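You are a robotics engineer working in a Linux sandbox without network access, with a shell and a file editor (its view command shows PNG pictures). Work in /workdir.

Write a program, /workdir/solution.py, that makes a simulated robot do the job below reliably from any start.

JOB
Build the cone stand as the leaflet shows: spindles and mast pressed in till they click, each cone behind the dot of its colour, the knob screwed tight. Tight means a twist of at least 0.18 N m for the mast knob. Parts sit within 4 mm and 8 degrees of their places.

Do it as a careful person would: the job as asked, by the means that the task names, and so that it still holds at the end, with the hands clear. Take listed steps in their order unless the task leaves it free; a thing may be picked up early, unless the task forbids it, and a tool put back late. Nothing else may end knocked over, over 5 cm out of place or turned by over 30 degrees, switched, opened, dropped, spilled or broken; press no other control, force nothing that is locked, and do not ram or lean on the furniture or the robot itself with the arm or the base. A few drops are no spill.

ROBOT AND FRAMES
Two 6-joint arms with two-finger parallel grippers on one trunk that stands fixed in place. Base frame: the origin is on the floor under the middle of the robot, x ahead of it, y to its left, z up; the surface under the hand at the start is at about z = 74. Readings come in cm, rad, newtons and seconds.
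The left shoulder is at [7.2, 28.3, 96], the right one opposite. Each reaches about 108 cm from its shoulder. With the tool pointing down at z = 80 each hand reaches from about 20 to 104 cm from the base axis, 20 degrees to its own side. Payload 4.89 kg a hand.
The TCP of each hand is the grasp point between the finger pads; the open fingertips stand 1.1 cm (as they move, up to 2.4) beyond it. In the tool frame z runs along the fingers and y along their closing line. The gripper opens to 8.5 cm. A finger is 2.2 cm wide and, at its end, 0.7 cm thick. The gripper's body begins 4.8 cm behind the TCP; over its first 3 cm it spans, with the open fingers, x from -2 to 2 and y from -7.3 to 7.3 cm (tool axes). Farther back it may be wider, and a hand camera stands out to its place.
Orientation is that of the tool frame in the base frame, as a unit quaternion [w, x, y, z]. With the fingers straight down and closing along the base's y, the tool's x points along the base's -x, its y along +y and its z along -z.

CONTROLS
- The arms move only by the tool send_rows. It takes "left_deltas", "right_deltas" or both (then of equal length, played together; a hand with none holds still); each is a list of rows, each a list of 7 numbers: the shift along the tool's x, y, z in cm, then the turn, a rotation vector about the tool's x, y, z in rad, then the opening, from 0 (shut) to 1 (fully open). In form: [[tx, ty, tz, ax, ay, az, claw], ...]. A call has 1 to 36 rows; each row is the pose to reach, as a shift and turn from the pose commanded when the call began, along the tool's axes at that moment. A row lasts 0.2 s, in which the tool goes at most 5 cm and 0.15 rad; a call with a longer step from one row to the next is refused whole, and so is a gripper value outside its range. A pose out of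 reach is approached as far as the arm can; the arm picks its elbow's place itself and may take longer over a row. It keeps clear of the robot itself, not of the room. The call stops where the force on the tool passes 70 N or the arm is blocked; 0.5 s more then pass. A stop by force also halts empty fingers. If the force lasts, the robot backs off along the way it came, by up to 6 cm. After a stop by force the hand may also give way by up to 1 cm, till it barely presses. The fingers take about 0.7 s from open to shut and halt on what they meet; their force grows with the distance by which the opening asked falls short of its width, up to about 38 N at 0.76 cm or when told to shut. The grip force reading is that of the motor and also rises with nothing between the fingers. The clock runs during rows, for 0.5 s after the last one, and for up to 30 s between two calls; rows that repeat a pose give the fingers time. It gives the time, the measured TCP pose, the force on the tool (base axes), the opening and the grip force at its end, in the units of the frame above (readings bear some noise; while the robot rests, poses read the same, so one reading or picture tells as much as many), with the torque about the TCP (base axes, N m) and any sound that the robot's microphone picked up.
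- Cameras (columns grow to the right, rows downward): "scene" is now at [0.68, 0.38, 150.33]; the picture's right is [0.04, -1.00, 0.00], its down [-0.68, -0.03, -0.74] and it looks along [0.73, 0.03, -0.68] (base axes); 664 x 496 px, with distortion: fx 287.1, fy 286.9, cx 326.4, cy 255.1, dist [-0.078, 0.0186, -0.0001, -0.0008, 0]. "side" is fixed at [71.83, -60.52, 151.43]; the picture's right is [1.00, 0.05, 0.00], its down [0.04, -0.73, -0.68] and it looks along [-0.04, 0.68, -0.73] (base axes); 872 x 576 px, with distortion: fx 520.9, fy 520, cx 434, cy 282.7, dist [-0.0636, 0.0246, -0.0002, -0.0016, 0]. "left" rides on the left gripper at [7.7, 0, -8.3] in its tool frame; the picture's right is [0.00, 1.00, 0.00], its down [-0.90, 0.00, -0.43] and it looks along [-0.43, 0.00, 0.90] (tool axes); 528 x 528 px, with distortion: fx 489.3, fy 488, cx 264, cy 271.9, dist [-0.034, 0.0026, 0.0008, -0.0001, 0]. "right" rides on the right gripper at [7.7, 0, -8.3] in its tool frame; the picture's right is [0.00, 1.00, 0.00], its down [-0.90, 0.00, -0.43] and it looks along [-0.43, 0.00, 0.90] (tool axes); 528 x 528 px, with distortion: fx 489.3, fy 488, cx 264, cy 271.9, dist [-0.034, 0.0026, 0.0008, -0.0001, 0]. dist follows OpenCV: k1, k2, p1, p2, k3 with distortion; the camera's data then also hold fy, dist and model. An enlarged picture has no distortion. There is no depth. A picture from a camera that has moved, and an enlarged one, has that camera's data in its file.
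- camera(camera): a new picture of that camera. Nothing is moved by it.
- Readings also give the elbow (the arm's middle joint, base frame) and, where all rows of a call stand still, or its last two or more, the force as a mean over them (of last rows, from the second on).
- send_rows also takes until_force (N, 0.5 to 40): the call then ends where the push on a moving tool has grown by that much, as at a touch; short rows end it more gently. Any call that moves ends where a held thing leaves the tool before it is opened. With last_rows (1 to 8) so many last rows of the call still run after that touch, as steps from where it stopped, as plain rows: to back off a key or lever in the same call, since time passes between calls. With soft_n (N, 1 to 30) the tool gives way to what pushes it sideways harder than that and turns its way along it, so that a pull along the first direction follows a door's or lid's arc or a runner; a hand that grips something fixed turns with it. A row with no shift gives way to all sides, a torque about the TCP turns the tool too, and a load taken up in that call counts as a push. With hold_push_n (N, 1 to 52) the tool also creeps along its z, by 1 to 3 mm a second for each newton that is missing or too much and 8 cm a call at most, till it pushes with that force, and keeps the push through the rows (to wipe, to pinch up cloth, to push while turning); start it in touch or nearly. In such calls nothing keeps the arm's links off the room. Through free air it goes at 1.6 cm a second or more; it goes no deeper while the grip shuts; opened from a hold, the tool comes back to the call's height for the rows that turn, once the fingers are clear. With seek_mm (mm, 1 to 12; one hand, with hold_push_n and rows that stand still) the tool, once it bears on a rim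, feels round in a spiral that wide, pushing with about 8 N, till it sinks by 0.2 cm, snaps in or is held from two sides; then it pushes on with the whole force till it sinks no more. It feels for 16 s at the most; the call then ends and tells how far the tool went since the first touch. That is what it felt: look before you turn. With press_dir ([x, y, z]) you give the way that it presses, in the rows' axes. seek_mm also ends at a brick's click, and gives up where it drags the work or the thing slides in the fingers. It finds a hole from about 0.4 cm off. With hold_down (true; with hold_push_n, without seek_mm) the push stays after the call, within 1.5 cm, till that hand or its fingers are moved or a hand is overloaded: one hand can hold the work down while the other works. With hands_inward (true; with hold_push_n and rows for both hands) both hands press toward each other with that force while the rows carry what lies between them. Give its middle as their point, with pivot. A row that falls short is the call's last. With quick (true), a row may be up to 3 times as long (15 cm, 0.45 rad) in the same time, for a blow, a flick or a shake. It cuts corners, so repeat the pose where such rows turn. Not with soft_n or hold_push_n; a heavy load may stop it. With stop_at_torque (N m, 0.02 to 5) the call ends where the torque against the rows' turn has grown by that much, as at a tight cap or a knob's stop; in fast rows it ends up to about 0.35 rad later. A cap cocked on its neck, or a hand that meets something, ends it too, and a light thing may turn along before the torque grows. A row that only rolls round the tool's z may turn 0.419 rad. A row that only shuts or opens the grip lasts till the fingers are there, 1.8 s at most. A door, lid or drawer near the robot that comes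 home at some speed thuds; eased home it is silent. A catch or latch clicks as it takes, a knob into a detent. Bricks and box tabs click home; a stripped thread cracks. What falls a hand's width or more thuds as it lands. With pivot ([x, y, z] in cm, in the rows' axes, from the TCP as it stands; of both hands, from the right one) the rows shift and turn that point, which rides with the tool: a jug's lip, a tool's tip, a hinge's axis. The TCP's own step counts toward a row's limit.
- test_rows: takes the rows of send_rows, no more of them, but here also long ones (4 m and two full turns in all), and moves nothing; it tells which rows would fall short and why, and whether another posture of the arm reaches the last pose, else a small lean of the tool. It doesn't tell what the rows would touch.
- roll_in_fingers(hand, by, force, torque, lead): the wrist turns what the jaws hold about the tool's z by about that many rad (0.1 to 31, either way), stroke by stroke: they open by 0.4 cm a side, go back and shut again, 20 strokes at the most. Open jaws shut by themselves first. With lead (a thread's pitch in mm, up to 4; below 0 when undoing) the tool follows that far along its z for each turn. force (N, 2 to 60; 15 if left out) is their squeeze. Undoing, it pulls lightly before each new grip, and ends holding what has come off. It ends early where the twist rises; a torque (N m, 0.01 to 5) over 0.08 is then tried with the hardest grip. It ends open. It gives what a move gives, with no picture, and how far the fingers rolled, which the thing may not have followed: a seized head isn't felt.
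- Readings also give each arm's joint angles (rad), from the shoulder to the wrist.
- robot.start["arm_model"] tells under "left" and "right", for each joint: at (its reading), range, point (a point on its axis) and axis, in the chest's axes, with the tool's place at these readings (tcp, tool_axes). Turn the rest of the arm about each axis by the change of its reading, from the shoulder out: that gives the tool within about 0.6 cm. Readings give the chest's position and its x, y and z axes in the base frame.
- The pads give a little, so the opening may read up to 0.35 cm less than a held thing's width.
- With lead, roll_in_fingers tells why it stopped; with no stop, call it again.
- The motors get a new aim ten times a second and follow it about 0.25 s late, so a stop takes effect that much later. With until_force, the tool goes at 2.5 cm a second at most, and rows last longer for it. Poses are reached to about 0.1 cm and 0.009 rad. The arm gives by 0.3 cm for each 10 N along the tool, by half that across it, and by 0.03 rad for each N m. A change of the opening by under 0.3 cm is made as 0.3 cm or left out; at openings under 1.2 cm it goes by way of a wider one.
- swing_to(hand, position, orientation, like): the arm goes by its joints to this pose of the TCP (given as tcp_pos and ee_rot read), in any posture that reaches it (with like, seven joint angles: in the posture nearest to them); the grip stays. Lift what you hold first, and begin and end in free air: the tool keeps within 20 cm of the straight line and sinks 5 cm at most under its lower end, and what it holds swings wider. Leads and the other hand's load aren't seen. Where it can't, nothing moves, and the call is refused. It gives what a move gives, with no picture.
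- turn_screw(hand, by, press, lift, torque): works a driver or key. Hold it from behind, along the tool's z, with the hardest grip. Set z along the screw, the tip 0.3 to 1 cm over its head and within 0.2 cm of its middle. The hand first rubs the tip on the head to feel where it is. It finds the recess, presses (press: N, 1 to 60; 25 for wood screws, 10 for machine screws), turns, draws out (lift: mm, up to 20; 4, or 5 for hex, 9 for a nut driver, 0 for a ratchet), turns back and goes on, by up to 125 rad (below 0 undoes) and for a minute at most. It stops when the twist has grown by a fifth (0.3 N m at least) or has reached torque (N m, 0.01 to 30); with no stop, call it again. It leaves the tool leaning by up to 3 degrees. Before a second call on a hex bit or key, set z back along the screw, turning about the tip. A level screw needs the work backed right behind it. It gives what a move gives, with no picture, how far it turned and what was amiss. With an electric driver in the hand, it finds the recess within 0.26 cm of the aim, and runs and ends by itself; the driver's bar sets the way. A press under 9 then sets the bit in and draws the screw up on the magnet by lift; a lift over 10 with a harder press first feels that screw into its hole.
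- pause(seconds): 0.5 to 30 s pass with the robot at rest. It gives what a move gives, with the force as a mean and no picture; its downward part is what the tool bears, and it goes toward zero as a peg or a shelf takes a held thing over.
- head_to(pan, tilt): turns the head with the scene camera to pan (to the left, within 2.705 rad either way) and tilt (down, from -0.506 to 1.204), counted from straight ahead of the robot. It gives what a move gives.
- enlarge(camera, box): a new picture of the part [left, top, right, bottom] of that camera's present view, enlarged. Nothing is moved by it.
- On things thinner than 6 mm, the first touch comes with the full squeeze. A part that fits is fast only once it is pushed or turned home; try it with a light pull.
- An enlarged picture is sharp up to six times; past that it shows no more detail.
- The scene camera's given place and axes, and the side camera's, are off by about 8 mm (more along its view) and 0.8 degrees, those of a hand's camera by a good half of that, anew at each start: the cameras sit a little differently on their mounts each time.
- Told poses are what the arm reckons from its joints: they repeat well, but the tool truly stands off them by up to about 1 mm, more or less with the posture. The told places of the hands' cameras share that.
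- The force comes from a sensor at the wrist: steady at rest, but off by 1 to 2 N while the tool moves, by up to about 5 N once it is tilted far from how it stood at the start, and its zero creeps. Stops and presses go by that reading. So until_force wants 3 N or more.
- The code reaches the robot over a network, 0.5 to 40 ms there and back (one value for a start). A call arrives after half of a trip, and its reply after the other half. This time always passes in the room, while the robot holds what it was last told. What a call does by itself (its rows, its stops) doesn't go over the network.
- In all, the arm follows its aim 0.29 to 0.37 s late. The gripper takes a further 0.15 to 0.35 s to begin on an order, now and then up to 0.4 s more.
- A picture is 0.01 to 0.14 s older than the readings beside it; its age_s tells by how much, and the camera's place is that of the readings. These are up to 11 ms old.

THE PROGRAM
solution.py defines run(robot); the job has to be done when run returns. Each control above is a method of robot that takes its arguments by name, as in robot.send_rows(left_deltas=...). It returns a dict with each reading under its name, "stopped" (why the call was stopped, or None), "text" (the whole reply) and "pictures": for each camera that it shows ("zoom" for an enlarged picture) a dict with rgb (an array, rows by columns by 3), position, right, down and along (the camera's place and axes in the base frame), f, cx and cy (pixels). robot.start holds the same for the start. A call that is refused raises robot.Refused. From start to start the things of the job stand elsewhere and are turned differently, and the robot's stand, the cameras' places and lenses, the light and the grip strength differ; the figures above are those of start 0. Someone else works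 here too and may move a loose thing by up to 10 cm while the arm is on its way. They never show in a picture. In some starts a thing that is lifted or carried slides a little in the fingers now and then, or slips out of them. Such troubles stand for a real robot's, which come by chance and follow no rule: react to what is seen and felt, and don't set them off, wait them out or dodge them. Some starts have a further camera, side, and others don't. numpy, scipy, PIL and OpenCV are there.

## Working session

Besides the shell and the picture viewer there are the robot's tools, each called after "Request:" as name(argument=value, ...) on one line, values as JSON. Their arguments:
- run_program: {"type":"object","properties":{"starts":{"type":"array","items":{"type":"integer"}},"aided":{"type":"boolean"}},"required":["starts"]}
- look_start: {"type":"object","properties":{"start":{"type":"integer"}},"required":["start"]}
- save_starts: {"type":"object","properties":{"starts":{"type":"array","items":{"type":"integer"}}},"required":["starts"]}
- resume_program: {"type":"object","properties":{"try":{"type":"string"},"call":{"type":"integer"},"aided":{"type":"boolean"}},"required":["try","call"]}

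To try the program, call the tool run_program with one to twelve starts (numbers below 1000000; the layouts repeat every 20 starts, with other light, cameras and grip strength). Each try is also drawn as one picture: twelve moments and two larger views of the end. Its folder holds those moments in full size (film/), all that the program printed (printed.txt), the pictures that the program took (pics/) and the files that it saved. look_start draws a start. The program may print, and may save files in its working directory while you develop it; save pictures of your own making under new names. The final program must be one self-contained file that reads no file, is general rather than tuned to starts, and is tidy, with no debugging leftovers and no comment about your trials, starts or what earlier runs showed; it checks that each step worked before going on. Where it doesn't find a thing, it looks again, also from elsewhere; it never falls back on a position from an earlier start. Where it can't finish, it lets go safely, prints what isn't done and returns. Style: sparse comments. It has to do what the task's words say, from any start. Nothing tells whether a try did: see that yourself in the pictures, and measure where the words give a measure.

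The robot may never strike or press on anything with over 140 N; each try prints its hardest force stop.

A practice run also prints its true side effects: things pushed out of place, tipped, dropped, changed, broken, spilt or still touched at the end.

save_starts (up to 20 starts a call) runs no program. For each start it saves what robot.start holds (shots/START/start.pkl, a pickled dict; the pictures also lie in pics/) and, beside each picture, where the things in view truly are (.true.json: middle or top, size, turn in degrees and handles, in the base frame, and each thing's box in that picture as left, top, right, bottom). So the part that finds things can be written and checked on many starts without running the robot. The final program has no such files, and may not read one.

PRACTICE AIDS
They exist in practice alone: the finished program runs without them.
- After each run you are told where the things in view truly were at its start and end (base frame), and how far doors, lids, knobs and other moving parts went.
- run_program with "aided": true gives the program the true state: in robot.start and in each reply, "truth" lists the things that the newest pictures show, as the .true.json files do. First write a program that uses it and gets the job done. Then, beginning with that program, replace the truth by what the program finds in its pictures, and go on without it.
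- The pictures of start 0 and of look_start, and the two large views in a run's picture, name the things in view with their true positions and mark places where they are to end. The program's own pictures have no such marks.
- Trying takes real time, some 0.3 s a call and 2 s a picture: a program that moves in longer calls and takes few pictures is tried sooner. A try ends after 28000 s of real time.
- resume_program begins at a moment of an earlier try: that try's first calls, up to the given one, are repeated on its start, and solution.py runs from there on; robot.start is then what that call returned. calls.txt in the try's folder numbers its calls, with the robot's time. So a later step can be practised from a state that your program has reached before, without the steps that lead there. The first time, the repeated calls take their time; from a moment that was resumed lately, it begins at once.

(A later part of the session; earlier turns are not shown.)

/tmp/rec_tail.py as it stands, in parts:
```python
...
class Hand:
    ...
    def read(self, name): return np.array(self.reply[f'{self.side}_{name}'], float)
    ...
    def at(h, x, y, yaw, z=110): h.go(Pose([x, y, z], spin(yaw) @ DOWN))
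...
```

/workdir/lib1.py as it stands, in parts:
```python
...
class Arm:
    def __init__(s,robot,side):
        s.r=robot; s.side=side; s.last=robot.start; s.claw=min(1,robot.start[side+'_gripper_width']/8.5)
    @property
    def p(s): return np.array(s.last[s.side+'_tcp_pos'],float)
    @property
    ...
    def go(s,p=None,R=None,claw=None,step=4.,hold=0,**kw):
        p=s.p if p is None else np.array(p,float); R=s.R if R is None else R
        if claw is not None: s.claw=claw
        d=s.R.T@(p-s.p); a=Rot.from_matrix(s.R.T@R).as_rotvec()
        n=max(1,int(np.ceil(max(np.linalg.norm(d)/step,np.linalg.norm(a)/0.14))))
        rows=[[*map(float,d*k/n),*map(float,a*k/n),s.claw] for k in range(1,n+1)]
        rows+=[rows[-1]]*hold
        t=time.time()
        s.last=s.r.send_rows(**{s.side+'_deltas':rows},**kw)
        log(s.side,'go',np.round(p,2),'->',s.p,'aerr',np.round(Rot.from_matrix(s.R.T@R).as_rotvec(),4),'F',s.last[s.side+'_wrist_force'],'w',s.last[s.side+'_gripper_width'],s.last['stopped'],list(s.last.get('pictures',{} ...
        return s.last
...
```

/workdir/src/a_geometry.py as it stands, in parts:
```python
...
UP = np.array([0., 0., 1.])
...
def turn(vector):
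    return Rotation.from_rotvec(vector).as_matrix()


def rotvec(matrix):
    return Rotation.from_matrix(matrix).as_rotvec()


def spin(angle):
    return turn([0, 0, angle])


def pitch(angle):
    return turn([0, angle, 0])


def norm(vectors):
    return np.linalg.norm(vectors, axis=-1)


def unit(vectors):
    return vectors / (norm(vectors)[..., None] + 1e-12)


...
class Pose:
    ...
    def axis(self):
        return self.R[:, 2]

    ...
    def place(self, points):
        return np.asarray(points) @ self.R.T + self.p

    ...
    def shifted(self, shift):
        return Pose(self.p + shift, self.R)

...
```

View /workdir/v/a.png

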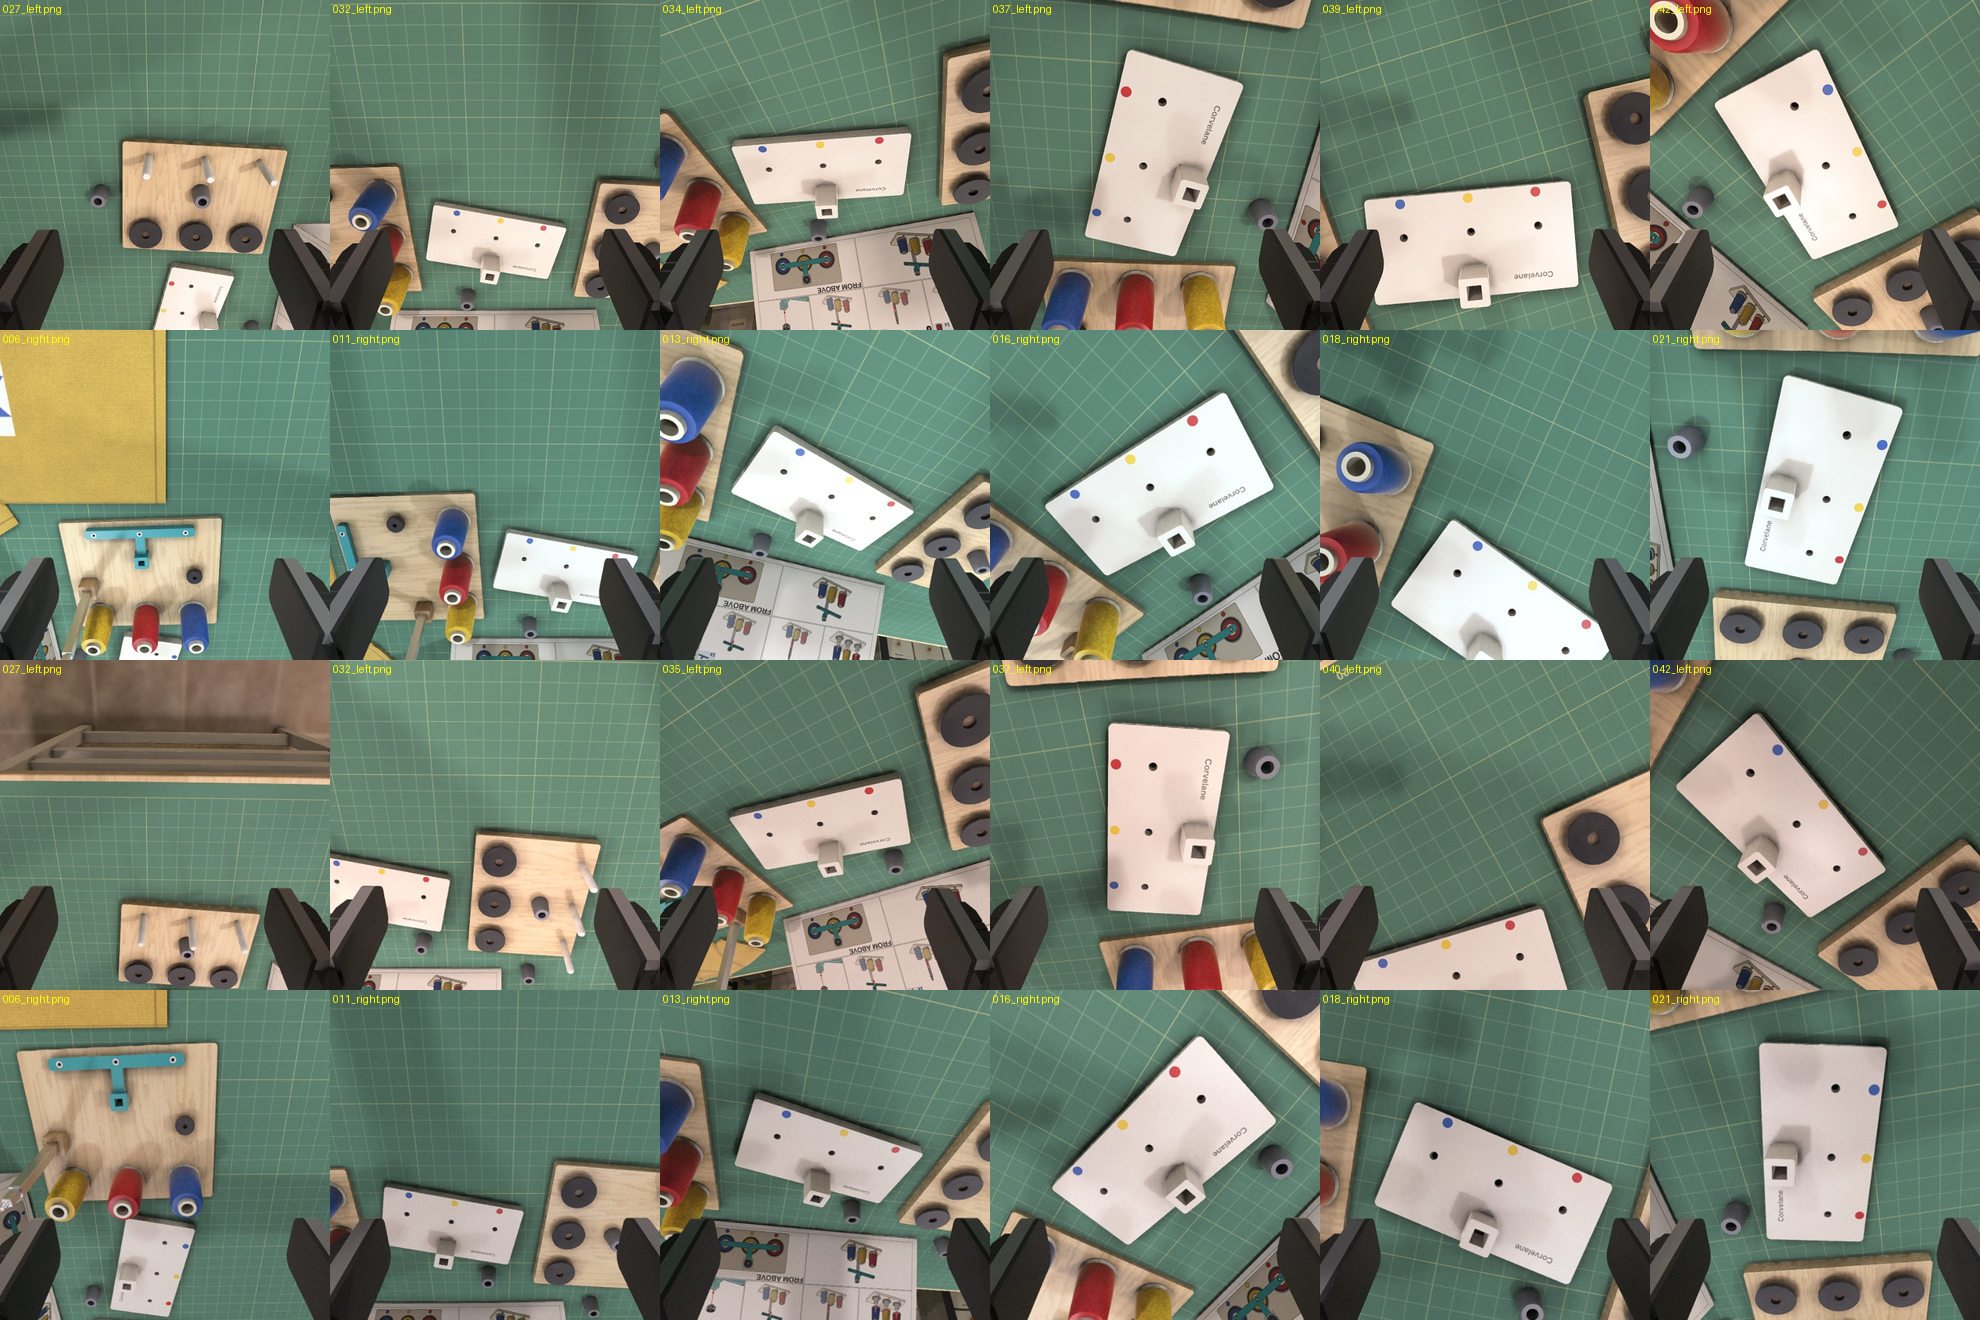

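```bash
cd /workdir && cat > src/b_shapes.py <<'EOF'


# Shapes. Each part's origin is the middle of its foot, with z along its axis.

def circle(radius, z, count):
    angle = (np.arange(count) + 0.5) * 2 * np.pi / count
    return np.c_[radius * np.cos(angle), radius * np.sin(angle), np.full(count, z)]


def line(start, end, spacing):
    count = int(np.clip(norm(end - start) / spacing, 3, 20))
    share = (np.arange(count) + 0.5) / count
    return start + share[:, None] * (end - start), np.tile(unit(end - start), (count, 1))


class Drum:
    """An upright frustum; with no height, a circle drawn on a face."""

    def __init__(self, low, high, radius, top_radius=None, at=(0, 0)):
        self.z, self.r, self.at = (low, high), (radius, top_radius or radius), np.r_[at, 0.]
        self.solid = high > low

    def gap(self, points):
        z = points[..., 2]
        out = np.hypot(points[..., 0] - self.at[0], points[..., 1] - self.at[1])
        return np.maximum(out - np.interp(z, self.z, self.r), np.maximum(self.z[0] - z, z - self.z[1]))

    def edges(self, eye):
        for z, radius in set(zip(self.z, self.r)):
            rim = circle(radius, z, int(12 + 8 * radius))
            yield rim + self.at, unit(np.cross(UP, rim))
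        x, y, z = eye - self.at
        if self.z[1] - self.z[0] > 0.5:
            slope = np.diff(self.r)[0] / np.diff(self.z)[0]
            cosine = (self.r[0] + slope * (z - self.z[0])) / max(np.hypot(x, y), 1e-6)
            for side in (-1, 1) if abs(cosine) < 1 else ():
                out = spin(np.arctan2(y, x) + side * np.arccos(cosine))[:, 0]
                yield line(*(self.at + r * out + h * UP for h, r in zip(self.z, self.r)), 0.3)

    def skin(self, spacing):
        rings = [(r, self.z[1]) for r in np.arange(0, self.r[1], spacing)]
        rings += np.linspace(*zip(self.r, self.z), int(np.diff(self.z)[0] / spacing) + 2).tolist()
        return np.vstack([circle(r, z, int(7 * r / spacing) + 1) for r, z in rings]) + self.at

    def probes(self, margin):
        heights = np.interp([0.2, 0.5, 0.8], [0, 1], self.z)
        radii = np.interp(heights, self.z, self.r)
        radii = radii + margin if margin else radii * 0.6
        return np.vstack([circle(r, z, 6) for r, z in zip(radii, heights)]) + self.at


class Block:
    """An upright box; with no height, a rectangle drawn on a face."""

    def __init__(self, low, high, length, width=None, at=(0, 0)):
        self.half = np.array([length, width or length, high - low]) / 2
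        self.middle = np.r_[at, (low + high) / 2]
        self.solid = high > low

    def gap(self, points):
        out = np.abs(points - self.middle) - self.half
        return np.maximum(np.maximum(out[..., 0], out[..., 1]), out[..., 2])

    def edges(self, eye):
        corners = np.unique(list(itertools.product(*zip(-self.half, self.half))), axis=0)
        for start, end in itertools.combinations(corners, 2):
            if np.count_nonzero(start - end) == 1 and norm(start - end) > 0.5:
                yield line(self.middle + start, self.middle + end, 0.35)

    def skin(self, spacing):
        axes = [np.linspace(-h, h, int(2 * h / spacing) + 2) for h in self.half]
        points = np.stack(np.meshgrid(*axes), -1).reshape(-1, 3) + self.middle
        return points[self.gap(points) > -1e-6]

    def probes(self, margin):
        shares = np.array([s for s in itertools.product((-1, -0.4, 0.4, 1), (-1, 1), (-0.4, 0.6))])
        shares[:, 1] *= 1 if margin else np.sign(shares[:, 0] ** 2 - 0.5) * 0.3 + 0.7
        sideways = np.array([1, 1, 0])
        return self.middle + shares * (self.half + sideways * (margin or -0.3 * np.sqrt(self.half.min())))


class Shape:
    """A union of drums and blocks; the first is the body that has the colour."""

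    def __init__(self, *pieces, colour=None):
        self.pieces, self.colour = pieces, colour
        self.solids = [piece for piece in pieces if piece.solid]
        self.skin = np.vstack([piece.skin(0.3) for piece in self.solids])
        self.bounds = self.skin.min(0), self.skin.max(0)
        self.middle = np.mean(self.bounds, 0)
        self.height = self.bounds[1][2]

    def edges(self, eye):
        return [np.vstack(column) for column in zip(*(e for piece in self.pieces for e in piece.edges(eye)))]

    def contains(self, points, margin):
        inside = np.ones(points.shape[:-1], bool)
        for k in range(3):
            inside &= np.abs(points[..., k] - self.middle[k]) < self.bounds[1][k] - self.middle[k] + margin
        inside[inside] = np.min([piece.gap(points[inside]) for piece in self.solids], 0) < margin
        return inside


PLATE, SOCKET_TOP, SHOULDER = 1.6, 5.6, 15.0
HOLES = [(u, -1.4) for u in (-7.5, 0, 7.5)]
DOTS = [(u, -5.2) for u in (-7.5, 0, 7.5)]
SOCKET = (0, 3.9)
CONE_COLOURS = 'red', 'yellow', 'blue'

BASE = Shape(Block(0, PLATE, 23, 12), Block(PLATE, SOCKET_TOP, 3, at=SOCKET),
             Block(SOCKET_TOP, SOCKET_TOP, 1.45, at=SOCKET),
             *(Drum(PLATE, PLATE, 0.43, at=hole) for hole in HOLES),
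             *(Drum(PLATE, PLATE, 0.55, at=dot) for dot in DOTS), colour='white')
SPINDLE = Shape(Drum(1.2, 7.8, 0.6), Drum(7.8, 8.2, 0.6, 0.4), Drum(0, 1.2, 0.4), colour='white')
PAD = Shape(Drum(0, 0.6, 2.8, 2.76), Drum(0.6, 0.6, 0.675), Drum(0, 0, 0.675), colour='black')
HOLDER = Shape(Drum(0, 2.7, 1.55, 1.3), Drum(2.7, 3.1, 1.3, 1.15), Drum(3.1, 3.1, 0.655), Drum(0, 0, 0.655),
               colour='grey')
CONES = {colour: Shape(Drum(0.4, 7.8, 2.56, 2.17), Drum(0, 0.35, 2.7), Drum(7.8, 8.5, 1.25), Drum(8.5, 8.5, 0.82),
                       colour=colour) for colour in CONE_COLOURS}
MAST = Shape(Block(0, SHOULDER, 1.4), Block(SHOULDER, 17.05, 1), Drum(17.05, 18.1, 0.3))
GUIDE = Shape(Block(1.2, 2.2, 18, 1.6, at=(0, -5.3)), Block(1.2, 2.2, 1.6, 3.3, at=(0, -2.85)), Block(0, 2.2, 2.4),
              Block(2.2, 2.2, 1.06), Block(0, 0, 1.06), colour='teal')
KNOB = Shape(Drum(0.45, 1.6, 1.36), Drum(0, 0.45, 0.83), Drum(1.6, 1.6, 0.335), Drum(0, 0, 0.335), colour='black')


def fingertip(width):
    """How far the fingertips stand beyond the TCP."""
    return 1.1 + 0.91 * (np.sqrt(5.715 ** 2 - (width / 2 - 0.45) ** 2) - 4.27)


def gripper(width):
    tip, pieces = fingertip(width), []
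    for side in -1, 1:
        pieces += [Block(tip - 0.6, tip, 2.2, 0.7, at=(0, side * (width / 2 + 0.35))),
                   Block(tip - 4, tip - 0.6, 2.2, 1.45, at=(0, side * (width / 2 + 0.725))),
                   Block(-4.8, tip - 3.9, 3.6, 3.4, at=(0, side * (width / 2 + 1.4)))]
    return Shape(*pieces, Block(-8, -5.3, 4, 14.6), Drum(-16, -8, 4), Block(-11.5, -8, 16.4, 3.6, at=(2.4, 0)))
EOF
cat > src/c_vision.py <<'EOF'


# Vision

MOUNT = Pose([7.67, 0, -8.26], pitch(np.radians(-25.5)) @ spin(np.pi / 2))
SIGHT = np.r_[0.08, 0.16, 0.28, np.arange(0.45, 20, 0.35)]
PROFILE = np.arange(-14, 14.1, 0.5)


def sample(image, pixels):
    flat = pixels.reshape(-1, pixels.shape[-2], 2).astype(np.float32)
    values = cv2.remap(image, flat, None, cv2.INTER_LINEAR, borderMode=cv2.BORDER_REPLICATE)
    return values.reshape(pixels.shape[:-1] + image.shape[2:])


class View:
    """A hand camera's picture. The mount is the hand's, so a later calibration applies to it too."""

    def __init__(self, hand, picture):
        axes = np.array([picture['right'], picture['down'], picture['along']]).T
        self.hand, self.tool = hand, Pose(hand.pose.p, turn(rotvec(axes @ MOUNT.R.T)))
        self.fingers = gripper(hand.width)
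        self.focal = np.array([picture['f'], picture['fy']])
        self.centre = np.array([picture['cx'], picture['cy']])
        self.dist = picture['dist']
        self.rgb = cv2.GaussianBlur(picture['rgb'].astype(np.float32), (0, 0), 0.7)
        self.size = np.array(self.rgb.shape[1::-1])
        self.slopes = np.dstack([cv2.Scharr(self.rgb, -1, *d, scale=1 / 32) for d in ((1, 0), (0, 1))])
        self.slopes = self.slopes[..., :3].copy(), self.slopes[..., 3:].copy()
        self.grain = max(1.5, 2 * np.median(norm(self.slopes[0])))

    @property
    def camera(self):
        return self.tool @ self.hand.mount

    def project(self, points, camera=None):
        q = (camera or self.camera).local(points)
        depth = np.maximum(q[..., 2], 0.1)
        x, y = np.clip(q[..., 0] / depth, -2, 2), np.clip(q[..., 1] / depth, -2, 2)
        k1, k2, p1, p2, _ = self.dist
        r = x * x + y * y
        gain = 1 + r * (k1 + k2 * r) + 2 * (p1 * y + p2 * x)
        return np.stack([x * gain + p2 * r, y * gain + p1 * r], -1) * self.focal + self.centre

    def framed(self, pixels):
        inside = (pixels > 3) & (pixels < self.size - 4)
        return inside[..., 0] & inside[..., 1]

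    def hidden(self, points, bodies, margin):
        rays = points[:, None] + SIGHT[:, None] * unit(self.camera.p - points)[:, None]
        covered = np.zeros(len(points), bool)
        for shape, pose in bodies:
            covered |= shape.contains(pose.local(rays), margin).any(1)
        return covered

    def outline(self, shape, pose, others=None):
        """The visible edge points, their normals in the picture, and the share that nothing else hides."""
        points, tangents = shape.edges(pose.local(self.camera.p))
        points, tangents = pose.place(points), tangents @ pose.R.T
        own = ~self.hidden(points, [(shape, pose)], -0.02)
        points, tangents = points[own], tangents[own]
        pixels = self.project(points)
        along = (self.project(points + 0.01 * tangents) - pixels) * 100
        keep = self.framed(pixels) & (norm(along) > 2)
        if others is not None:
            keep &= ~self.hidden(points, [(self.fingers, self.tool), *others], 0.08)
        return points[keep], unit(along[keep])[:, ::-1] * [1, -1], keep.mean()

    def peaks(self, pixels, normals):
        """Places and strengths of the picture's edges along each normal."""
        places = pixels[:, None] + PROFILE[:, None] * normals[:, None]
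        gx, gy = (sample(slope, places) for slope in self.slopes)
        nx, ny = normals.T[..., None, None]
        across, along = norm(gx * nx + gy * ny), norm(gy * nx - gx * ny)
        before, value, after = across[:, :-4], across[:, 2:-2], across[:, 4:]
        is_peak = (value >= across[:, 1:-3]) & (value > across[:, 3:-1]) & (value > before) & (value > after)
        offset = PROFILE[2:-2] + 0.5 * (after - before) / np.maximum(2 * value - before - after, 1e-3) * is_peak
        strength = value ** 2 / (value ** 2 + self.grain ** 2 + 4 * along[:, 2:-2] ** 2)
        return offset, is_peak * strength ** 2 * (value / (value.max(1, keepdims=True) + 1e-3)) ** 0.25


class Sighting:
    def __init__(self, pose, match, seen):
        self.pose, self.match, self.seen = pose, match, seen


def fit(shape, guess, views, slack, others=(), frame=np.eye(3), pivot=None, widths=(4, 2, 1, 0.8)):
    """Moves the shape till its edges lie on those of the pictures.

    slack is the expected error of the guess: shifts along, then turns about, the axes of frame."""
    slack = np.array(slack, float)
    pivot = guess.place(shape.middle) if pivot is None else pivot
    state, match, seen = np.zeros(6), 0, 0

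    def posed(change):
        shift, twist = (change * slack).reshape(2, 3) @ frame.T
        return Pose(pivot + shift, turn(twist)) @ guess.shifted(-pivot)

    for width in widths:
        pose, rows, seen = posed(state), [], 0
        for view in views:
            points, normals, share = view.outline(shape, pose, others)
            if len(points) < 8:
                continue
            seen = max(seen, share)
            pixels, local = view.project(points), pose.local(points)
            moved = np.array([view.project(posed(state + d).place(local)) for d in np.eye(6) * 0.01])
            rows.append((((moved - pixels) * normals).sum(-1).T * 100, *view.peaks(pixels, normals)))
        if not rows:
            return Sighting(guess, 0, 0)
        slopes, offsets, strengths = (np.vstack(column) for column in zip(*rows))
        step = np.zeros(6)
        for _ in range(6):
            pull = strengths * np.exp(-0.5 * ((offsets - (slopes @ step)[:, None]) / width) ** 2)
            total = pull.sum(1) + 1e-9
            weighted = slopes.T * total / (total + 0.15) / max(width, 1.5) ** 2
            target = (pull * offsets).sum(1) / total
            step = np.linalg.solve(weighted @ slopes + np.eye(6), weighted @ target - state)
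        state, match = state + step, pull.max(1).mean()
    return Sighting(posed(state), match, seen)
EOF
cat > dev.py <<'EOF'
import pickle,json,numpy as np,cv2,glob,time,sys
np.set_printoptions(precision=3,suppress=True,linewidth=200)
for f in sorted(glob.glob('/workdir/src/*.py')): exec(compile(open(f).read(),f,'exec'))
STARTS=[0,1,2,3,4,5,8,9,11,13,16,18]
class FakeHand:
    def __init__(s,side): s.side=side; s.mount=MOUNT
    def set(s,last):
        s.pose=Pose(last[s.side+'_tcp_pos'],Rotation.from_quat(np.roll(last[s.side+'_ee_rot'],-1)).as_matrix()); s.width=last[s.side+'_gripper_width']; return s
def load(path,mounts=None):
    start,rec=pickle.load(open(path,'rb')); H={k:FakeHand(k) for k in ('left','right')}; V=[]
    for e in rec:
        side,last,r=e[:3]; v=View(H[side].set(last),r['pictures'][side]); v.tag=e[3] if len(e)>3 else 'cal'; v.truth=r.get('truth'); v.raw=r['pictures'][side]['rgb']; V.append(v)
    if mounts:
        for k in H: H[k].mount=Pose(*mounts[k])
    return start,H,V
def load13(s): return load(f'/workdir/runs/013_start{s}/rec.pkl',pickle.load(open(f'/workdir/cal/{s}.pkl','rb')))
NAMES={'cone stand base':'base','spindle':'spindle','felt pad':'pad','cone holder':'holder','embroidery cone':'cone','square mast':'mast','thread guide':'guide','mast knob':'knob'}
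def truths(T):
    out=[]; cones=iter(CONE_COLOURS)
    for t in T:
        k=NAMES[t['name']]; p=np.r_[t['centre'][:2],t['foot_top_z'][0]]; R=spin(np.radians(t['yaw']))
        sh={'base':BASE,'spindle':SPINDLE,'pad':PAD,'holder':HOLDER,'mast':MAST,'guide':GUIDE,'knob':KNOB}.get(k) or CONES[next(cones)]
        if k=='guide': p=p+R@[0,2.45,0]
        out.append((k,sh,Pose(p,R),t))
    return out
def draw(view,items,around=None,half=None,size=400,others=()):
    if around is None: c=np.array([263.5,263.5]); h=264
    else: c=view.project(np.array(around)); h=half*489/norm(view.camera.p-around)
    k=size/(2*h); M=np.array([[k,0,size/2-k*c[0]],[0,k,size/2-k*c[1]]])
    im=cv2.warpAffine(view.raw,M,(size,size),flags=cv2.INTER_CUBIC)
    for sh,po in items:
        pts,n,_=view.outline(sh,po,others)
        for u in view.project(pts): cv2.circle(im,tuple(np.round((M@np.r_[u,1])*16).astype(int)),14,(255,0,255),-1,cv2.LINE_AA,4)
    return im
def label(im,t): cv2.putText(im,t,(3,14),0,.45,(0,0,0),3); cv2.putText(im,t,(3,14),0,.45,(255,255,0),1); return im
def sheet(ims,cols,path='/workdir/v/a.png'):
    while len(ims)%cols: ims.append(ims[0]*0)
    cv2.imwrite(path,np.vstack([np.hstack(ims[i:i+cols]) for i in range(0,len(ims),cols)])[...,::-1])
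EOF
mkdir -p cal; cat > t_cal.py <<'EOF'
from dev import *
MARKS=np.array([(*m,PLATE) for m in HOLES+DOTS]+[(*SOCKET,SOCKET_TOP)])
def calibrate(hand,views,base):
    for rnd in range(3):
        shots=[]
        for v in views:
            s=max((fit(BASE,base.shifted([dx,dy,0]),[v],[1,1,1,.01,.01,.02],widths=(8,6,4,2,1,.8)) for dx,dy in ([(0,0)] if rnd else [(0,0),(.8,0),(-.8,0),(0,.8),(0,-.8)])),key=lambda s:s.match)
            if s.match>.3 and s.seen>.6: shots.append((v,v.project(s.pose.place(MARKS)),s.match))
        def poses(x): return MOUNT@Pose(x[:3],turn(x[3:6])),Pose(base.p+x[6:9],spin(x[9])@base.R)
        def res(x):
            m,b=poses(x); return np.concatenate([(v.project(b.place(MARKS),v.tool@m)-uv).ravel() for v,uv,_ in shots]+[x[:3]/3,x[3:6]/.03])
        o=least_squares(res,np.zeros(10),loss='soft_l1',f_scale=.5); hand.mount,base=poses(o.x)
    return base,o,[round(s[2],2) for s in shots]
for s in STARTS:
    start,H,V=load(f'runs/013_start{s}/rec.pkl'); tb=truths(start['truth'])[0][2]; out={}
    for k,h in H.items():
        t=time.time(); b,o,m=calibrate(h,[v for v in V if v.hand is h and v.tag=='cal'],tb)
        print(s,k,'rms %.2f'%np.std(o.fun),h.mount.p-MOUNT.p,np.degrees(o.x[3:6]).round(2),'base err',b.p-tb.p,np.degrees(rotvec(b.R@tb.R.T)[2]).round(1),np.array(m),'%.1fs'%(time.time()-t))
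        out[k]=(h.mount.p,h.mount.R)
    pickle.dump(out,open(f'cal/{s}.pkl','wb'))
EOF
python3 t_cal.py; python3 -c "
import pickle;s,_=pickle.load(open('/workdir/runs/013_start16/rec.pkl','rb'));print(s['truth'][0],s['truth'][2],s['truth'][10])"
```

```text
0 left rms 0.12 [ 0.344 -0.161 -0.593] [ 0.54  0.36 -0.03] base err [ 0.029 -0.06  -0.107] 0.4 [0.73 0.68 0.66 0.72 0.74] 1.6s
0 right rms 0.18 [ 0.114  0.099 -0.311] [ 0.04 -0.31 -0.05] base err [ 0.125 -0.052  0.035] 0.1 [0.66 0.71 0.71 0.7  0.7 ] 1.7s
1 left rms 0.13 [ 0.305 -0.126 -0.222] [ 0.21 -0.07  0.23] base err [-0.001 -0.035 -0.053] -0.3 [0.67 0.63 0.71 0.64 0.7 ] 1.9s
1 right rms 0.12 [ 0.26   0.141 -0.003] [0.03 0.1  0.3 ] base err [-0.011 -0.011  0.061] -0.0 [0.7  0.67 0.78 0.66 0.71] 1.8s
2 left rms 0.25 [-0.323  0.605  0.338] [ 0.04 -0.29  0.02] base err [-0.    -0.071 -0.096] -0.2 [0.62 0.7  0.61 0.65 0.62] 2.1s
2 right rms 0.14 [ 0.084  0.349 -0.696] [ 0.03  0.1  -0.13] base err [ 0.047 -0.01   0.036] -0.1 [0.73 0.69 0.73 0.69 0.71] 1.9s
3 left rms 0.21 [-0.236 -0.395  0.367] [ 0.71 -0.47  0.23] base err [ 0.028  0.039 -0.119] -0.4 [0.64 0.69 0.69 0.69 0.71] 2.2s
3 right rms 0.17 [-0.131  0.054 -0.102] [ 0.48  0.58 -0.43] base err [ 0.01   0.003 -0.02 ] -0.3 [0.7  0.73 0.77 0.67 0.72] 1.8s
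4 left rms 0.18 [ 0.057 -0.06  -0.675] [-0.31  0.36 -0.49] base err [-0.126  0.058 -0.137] -0.2 [0.69 0.71 0.72 0.67 0.66] 1.8s
4 right rms 0.14 [-0.207 -0.012  0.163] [-0.17  0.28 -0.28] base err [ 0.01  -0.043 -0.06 ] -0.5 [0.71 0.71 0.76 0.68 0.7 ] 1.9s
5 left rms 0.17 [ 0.304  0.132 -0.491] [ 0.32  0.1  -0.8 ] base err [-0.071  0.007 -0.148] 0.5 [0.71 0.64 0.68 0.73] 2.0s
5 right rms 0.13 [-0.297 -0.397  0.451] [0.06 0.15 0.07] base err [-0.016 -0.006 -0.024] 0.3 [0.71 0.66 0.72 0.65 0.71] 2.0s
8 left rms 0.18 [-0.198 -0.136 -0.104] [-0.01 -0.31  0.08] base err [-0.026 -0.072  0.062] 0.2 [0.59 0.62 0.73 0.62 0.64] 1.8s
8 right rms 0.18 [-0.201 -0.628 -0.001] [ 0.09  0.19 -0.29] base err [-0.019 -0.036 -0.011] 0.1 [0.72 0.64 0.8  0.65 0.71] 1.7s
9 left rms 0.16 [-0.13   0.009 -0.053] [0.19 0.18 0.14] base err [ 0.033  0.004 -0.052] -0.6 [0.67 0.64 0.75 0.68 0.71] 2.1s
9 right rms 0.18 [-0.514  0.338  0.487] [ 0.01 -0.09 -0.72] base err [-0.017 -0.002 -0.03 ] -0.3 [0.6  0.63 0.65 0.64 0.66] 2.1s
11 left rms 0.13 [-0.547 -0.07   0.537] [ 0.39 -0.07 -0.27] base err [ 0.008  0.091 -0.069] -0.1 [0.67 0.66 0.69 0.63 0.71] 2.1s
11 right rms 0.17 [-0.064 -0.539 -0.874] [ 0.34 -0.09  0.4 ] base err [-0.037  0.076 -0.073] 0.0 [0.68 0.61 0.61 0.63 0.68] 2.1s
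13 left rms 0.17 [-0.294 -0.126  0.389] [ 0.29 -0.07  0.06] base err [ 0.067 -0.041  0.099] -0.5 [0.73 0.66 0.8  0.69 0.74] 2.0s
13 right rms 0.18 [ 0.412 -0.196  0.398] [ 0.16 -0.21  0.38] base err [-0.007 -0.012 -0.067] 0.0 [0.63 0.69 0.71 0.63 0.7 ] 2.0s
16 left rms 0.17 [ 0.045  0.465 -0.284] [ 0.22 -0.08  0.05] base err [-0.024 -0.024 -0.006] -0.1 [0.63 0.68 0.8  0.67 0.66] 1.9s
16 right rms 0.16 [-0.022  0.402 -0.941] [-0.11  0.11 -0.21] base err [-0.106 -0.013 -0.006] 0.4 [0.7  0.68 0.81 0.63 0.7 ] 1.8s
18 left rms 0.20 [ 0.222 -0.286 -0.805] [0.73 0.41 0.74] base err [ 0.05  -0.063  0.003] -0.2 [0.67 0.63 0.75 0.67 0.71] 1.9s
18 right rms 0.21 [-0.18  -0.782  0.192] [ 0.44 -0.16  0.13] base err [ 0.125 -0.092  0.073] 0.2 [0.64 0.7  0.72 0.7  0.7 ] 1.9s
{'name': 'cone stand base', 'centre': [65.4, 0.4, 76.8], 'size': [23.0, 12.0, 5.6], 'yaw': -81.0, 'tilt': 0, 'foot_top_z': [74.0, 79.6]} {'name': 'cone holder', 'centre': [81.3, 29.2, 75.3], 'size': [3.1, 3.1, 3.1], 'yaw': -116.0, 'tilt': 95, 'foot_top_z': [73.1, 77.4]} {'name': 'thread guide', 'centre': [60.8, -34.6, 75.9], 'size': [18.0, 7.2, 2.2], 'yaw': -1.0, 'tilt': 0, 'foot_top_z': [74.8, 77.0]}
```

```bash
cd /workdir && cat > t_close.py <<'EOF'
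from dev import *
import t_calf
start,H,V=load('runs/004_start7/rec.pkl'); tb=truths(start['truth'])[0][2]; M={}
for k,h in H.items():
    t_calf.calibrate(h,[v for v in V if v.hand is h],tb); M[k]=(h.mount.p,h.mount.R); print(h.mount.p-MOUNT.p)
pickle.dump(M,open('cal/7.pkl','wb'))
start,H,V=load('runs/005_start7/rec.pkl',M)
print([(i,v.tag) for i,v in enumerate(V)][:14])
T=truths(start['truth']); ims=[]
for i,v in enumerate(V):
    if 'above' in v.tag:
        k,sh,po,t=min((x for x in T if x[0]!='base'),key=lambda x:norm((x[2].p-v.tool.p)[:2]))
        s=fit(sh,po,[v,V[i+1]],[.3,.3,.5,.001,.001,.03]); s1=fit(sh,po,[v],[.3,.3,.5,.001,.001,.03])
        print(i,k,'two',s.pose.p-po.p,round(s.match,2),round(s.seen,2),'one',s1.pose.p-po.p,round(s1.match,2))
        if k not in [x[0] for x in ims[:-1:2]] and k not in [x[0] for x in ims]:
            for w in v,V[i+1]: ims.append((k,label(draw(w,[(sh,s.pose)],s.pose.place(sh.middle if k not in('guide','mast') else [0,-1,2] if k=='guide' else [0,0,14]),dict(cone=4.5,pad=3.5,guide=6,mast=4,spindle=3).get(k,2.3),480),k)))
sheet([x[1] for x in ims],4)
EOF
sed -n '1,/^    return base,o/p' t_cal.py > t_calf.py; python3 t_close.py
```

```text
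[-0.588 -0.368  1.084]
[-0.156  0.459 -0.334]
[(0, 'above'), (1, 'around'), (2, 'lifted'), (3, 'before'), (4, 'in'), (5, 'left it'), (6, 'above'), (7, 'around'), (8, 'lifted'), (9, 'before'), (10, 'in'), (11, 'left it'), (12, 'above'), (13, 'around')]
0 spindle two [-0.004  0.036  0.101] 0.48 1.0 one [-0.004  0.036  0.101] 0.48
6 spindle two [ 0.07  -0.037 -0.053] 0.51 1.0 one [ 0.07  -0.037 -0.053] 0.51
12 spindle two [ 0.06   0.01  -0.059] 0.44 1.0 one [ 0.06   0.01  -0.059] 0.44
18 pad two [-0.046 -0.059  0.039] 0.63 1.0 one [-0.046 -0.059  0.039] 0.63
24 pad two [-0.082  0.002  0.121] 0.7 1.0 one [-0.082  0.002  0.121] 0.7
30 pad two [-0.087  0.052  0.143] 0.67 1.0 one [-0.087  0.052  0.143] 0.67
36 holder two [ 0.018 -0.022 -0.116] 0.45 1.0 one [ 0.018 -0.022 -0.116] 0.45
42 holder two [-0.009 -0.017  0.15 ] 0.6 1.0 one [-0.009 -0.017  0.15 ] 0.6
48 holder two [-0.03   0.011  0.054] 0.45 1.0 one [-0.03   0.011  0.054] 0.45
54 cone two [0.031 0.014 0.103] 0.55 1.0 one [0.031 0.014 0.103] 0.55
60 cone two [0.093 0.031 0.022] 0.56 1.0 one [0.093 0.031 0.022] 0.56
66 cone two [0.028 0.076 0.102] 0.54 1.0 one [0.028 0.076 0.102] 0.54
72 mast two [ 0.139  0.029 -0.341] 0.46 1.0 one [ 0.167  0.024 -0.353] 0.47
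78 guide two [-0.01  -0.06  -0.106] 0.59 0.99 one [-0.01  -0.06  -0.106] 0.59
84 knob two [-0.042  0.046  0.208] 0.62 1.0 one [-0.042  0.046  0.208] 0.62
```

View /workdir/v/a.png

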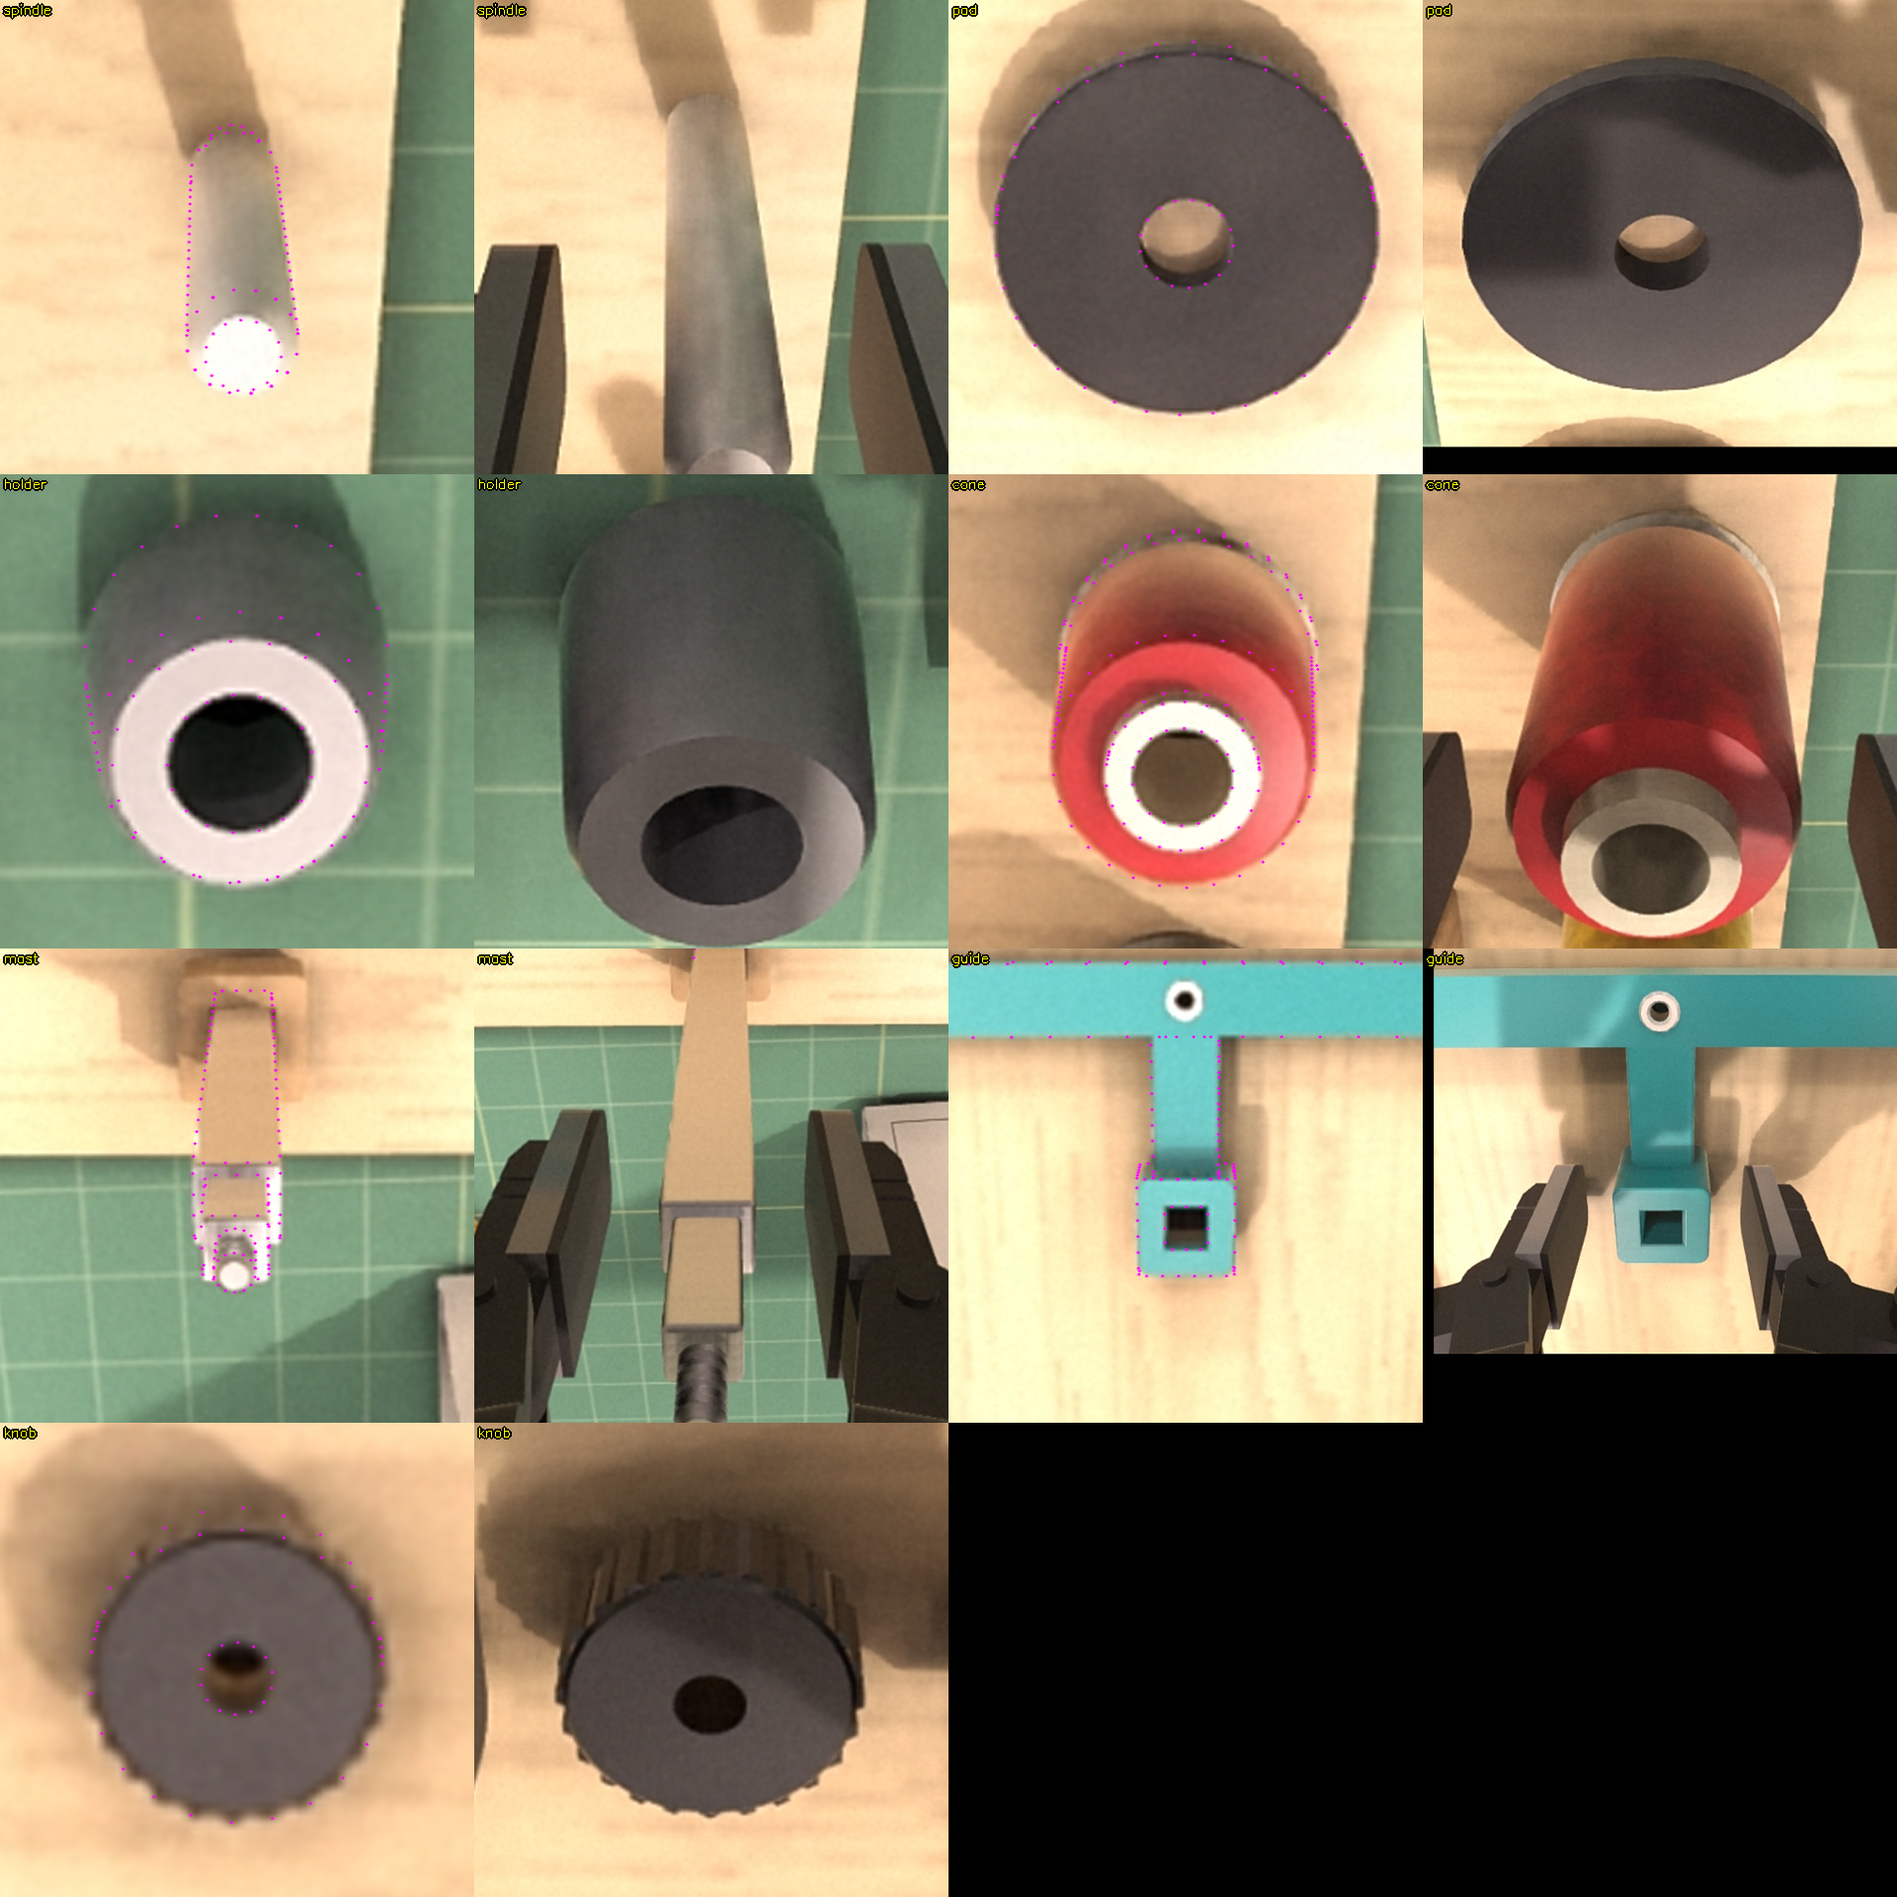

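```bash
cd /workdir && python3 - <<'EOF'
import re
p='src/b_shapes.py'; s=open(p).read()
s=s.replace('''    def __init__(self, low, high, radius, top_radius=None, at=(0, 0)):
        self.z, self.r, self.at = (low, high), (radius, top_radius or radius), np.r_[at, 0.]
        self.solid = high > low''','''    def __init__(self, low, high, radius, top_radius=None, at=(0, 0), rims=(0, 1)):
        self.z, self.r, self.at = (low, high), (radius, top_radius or radius), np.r_[at, 0.]
        self.solid = high > low
        self.rims = rims if self.solid else (0,)''')
s=s.replace('''        for z, radius in set(zip(self.z, self.r)):
            rim = circle(radius, z, int(12 + 8 * radius))''','''        for k in self.rims:
            rim = circle(self.r[k], self.z[k], int(16 + 10 * self.r[k]))''')
s=s.replace('''def gripper(width):
    tip, pieces''','''def fingers(width):
    tip, pieces''')
s=s.replace('''    return Shape(*pieces, Block(-8, -5.3, 4, 14.6), Drum(-16, -8, 4), Block(-11.5, -8, 16.4, 3.6, at=(2.4, 0)))''','''    return Shape(*pieces)


PALM = Shape(Block(-8, -5.3, 4, 14.6), Drum(-16, -8, 4), Block(-11.5, -8, 16.4, 3.6, at=(2.4, 0)))''')
open(p,'w').write(s)
p='src/c_vision.py'; s=open(p).read()
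s=s.replace('gripper(hand.width)','fingers(hand.width)')
open(p,'w').write(s)
EOF
cat > t_dims.py <<'EOF'
from dev import *
start,H,V=load('runs/005_start7/rec.pkl',pickle.load(open('cal/7.pkl','rb')))
T=truths(start['truth']); sets={}
for i,v in enumerate(V):
    if 'above' in v.tag:
        k,sh,po,t=min((x for x in T if x[0]!='base'),key=lambda x:norm((x[2].p-v.tool.p)[:2]))
        sets.setdefault(k,[]).append((po,[v,V[i+1]]))
for s in (0,4,13):
    st,H,W=load13(s)
    for k,sh,po,t in truths(st['truth']):
        if k in('guide','mast'): sets[k].append((po,[w for w in W if w.tag=='survey' and w.hand.side=='right']))
M=dict(
 spindle=(lambda r,c,t:Shape(Drum(1.2,8.2-c,r,rims=(0,)),Drum(8.2-c,8.2,r,t,rims=(1,))),[.6,.4,.4]),
 pad=(lambda r,t,h:Shape(Drum(0,.6,r,t),Drum(.6,.6,h)),[2.8,2.76,.675]),
 holder=(lambda r,m,z,t,h:Shape(Drum(0,z,r,m,rims=(0,)),Drum(z,3.1,m,t,rims=(1,)),Drum(3.1,3.1,h)),[1.55,1.3,2.55,1.15,.655]),
 cone=(lambda r,m,z,t,zt,fl,fh,a,b:Shape(Drum(fh+.1,z,r,m,rims=(0,)),Drum(z,zt,m,t,rims=(1,)),Drum(0,fh,fl),Drum(zt,8.5,a),Drum(8.5,8.5,b)),[2.56,2.2,7.5,2.05,7.9,2.7,.3,1.25,.82]),
 mast=(lambda a,z,b,z2,r,t:Shape(Block(0,z,a),Block(z,z2,b),Drum(z2,17.9,r,rims=(0,)),Drum(17.9,18.1,r,t,rims=(1,))),[1.4,15,1,17.05,.3,.2]),
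 guide=(lambda z0,z1,w,y,hub,hole,z2,w2:Shape(Block(z0,z1,18,w,at=(0,y)),Block(z0,z2,w2,3.3,at=(0,-2.85)),Block(0,2.2,hub),Block(2.2,2.2,hole)),[0.,1,1.6,-5.3,2.4,1.06,1,1.6]),
 knob=(lambda r,z,h,t:Shape(Drum(z,1.6,r,t),Drum(0,z,.83),Drum(1.6,1.6,h)),[1.36,.45,.335,1.34]))
for k,(f,x) in M.items():
    x=np.array(x)
    def score(x,ret=False):
        sh=f(*x); S=[fit(sh,po,vs,[.2,.2,.1,.001,.001,.02],widths=(2,1,.6)) for po,vs in sets[k]]
        return S if ret else np.mean([s.match for s in S])
    best=score(x); b0=best
    for d in (.12,.05,.02):
        for j in range(len(x)):
            for sg in (1,-1):
                while True:
                    y=x.copy(); y[j]+=sg*d; sc=score(y)
                    if sc>best+.001: best,x=sc,y
                    else: break
    print(k,x,round(b0,3),round(best,3),[(s.pose.p-po.p).round(2) for s,(po,_) in zip(score(x,True),sets[k])],flush=True)
EOF
python3 t_dims.py
```

```text
spindle [0.6  0.5  0.45] 0.546 0.559 [array([ 0.05,  0.06, -0.05]), array([ 0.05, -0.03, -0.05]), array([ 0.06,  0.02, -0.05])]
pad [2.92  2.76  0.645] 0.48 0.506 [array([-0.11, -0.05,  0.11]), array([-0.09, -0.  ,  0.08]), array([-0.09,  0.03,  0.1 ])]
holder [1.55  1.3   2.79  1.15  0.655] 0.62 0.673 [array([-0.04, -0.01,  0.09]), array([ 0.01, -0.  ,  0.07]), array([-0.04, -0.  ,  0.07])]
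cone [2.68 2.2  7.55 2.05 7.8  2.46 0.13 1.25 0.82] 0.474 0.614 [array([0.02, 0.  , 0.13]), array([0.09, 0.04, 0.15]), array([0.02, 0.05, 0.14])]
mast [ 1.35 14.88  0.95 17.1   0.25  0.2 ] 0.366 0.407 [array([0.01, 0.04, 0.14]), array([ 0.07, -0.07, -0.02]), array([ 0.05, -0.11,  0.02]), array([-0.05,  0.1 , -0.01])]
guide [-0.07  1.17  1.6  -5.18  2.33  1.06  1.07  1.55] 0.403 0.517 [array([-0.02, -0.11,  0.13]), array([ 0.1 , -0.2 , -0.09]), array([-0.01, -0.09, -0.03]), array([ 0.01, -0.02, -0.1 ])]
knob [1.48  0.62  0.335 1.39 ] 0.36 0.501 [array([-0.01,  0.05,  0.04])]
```

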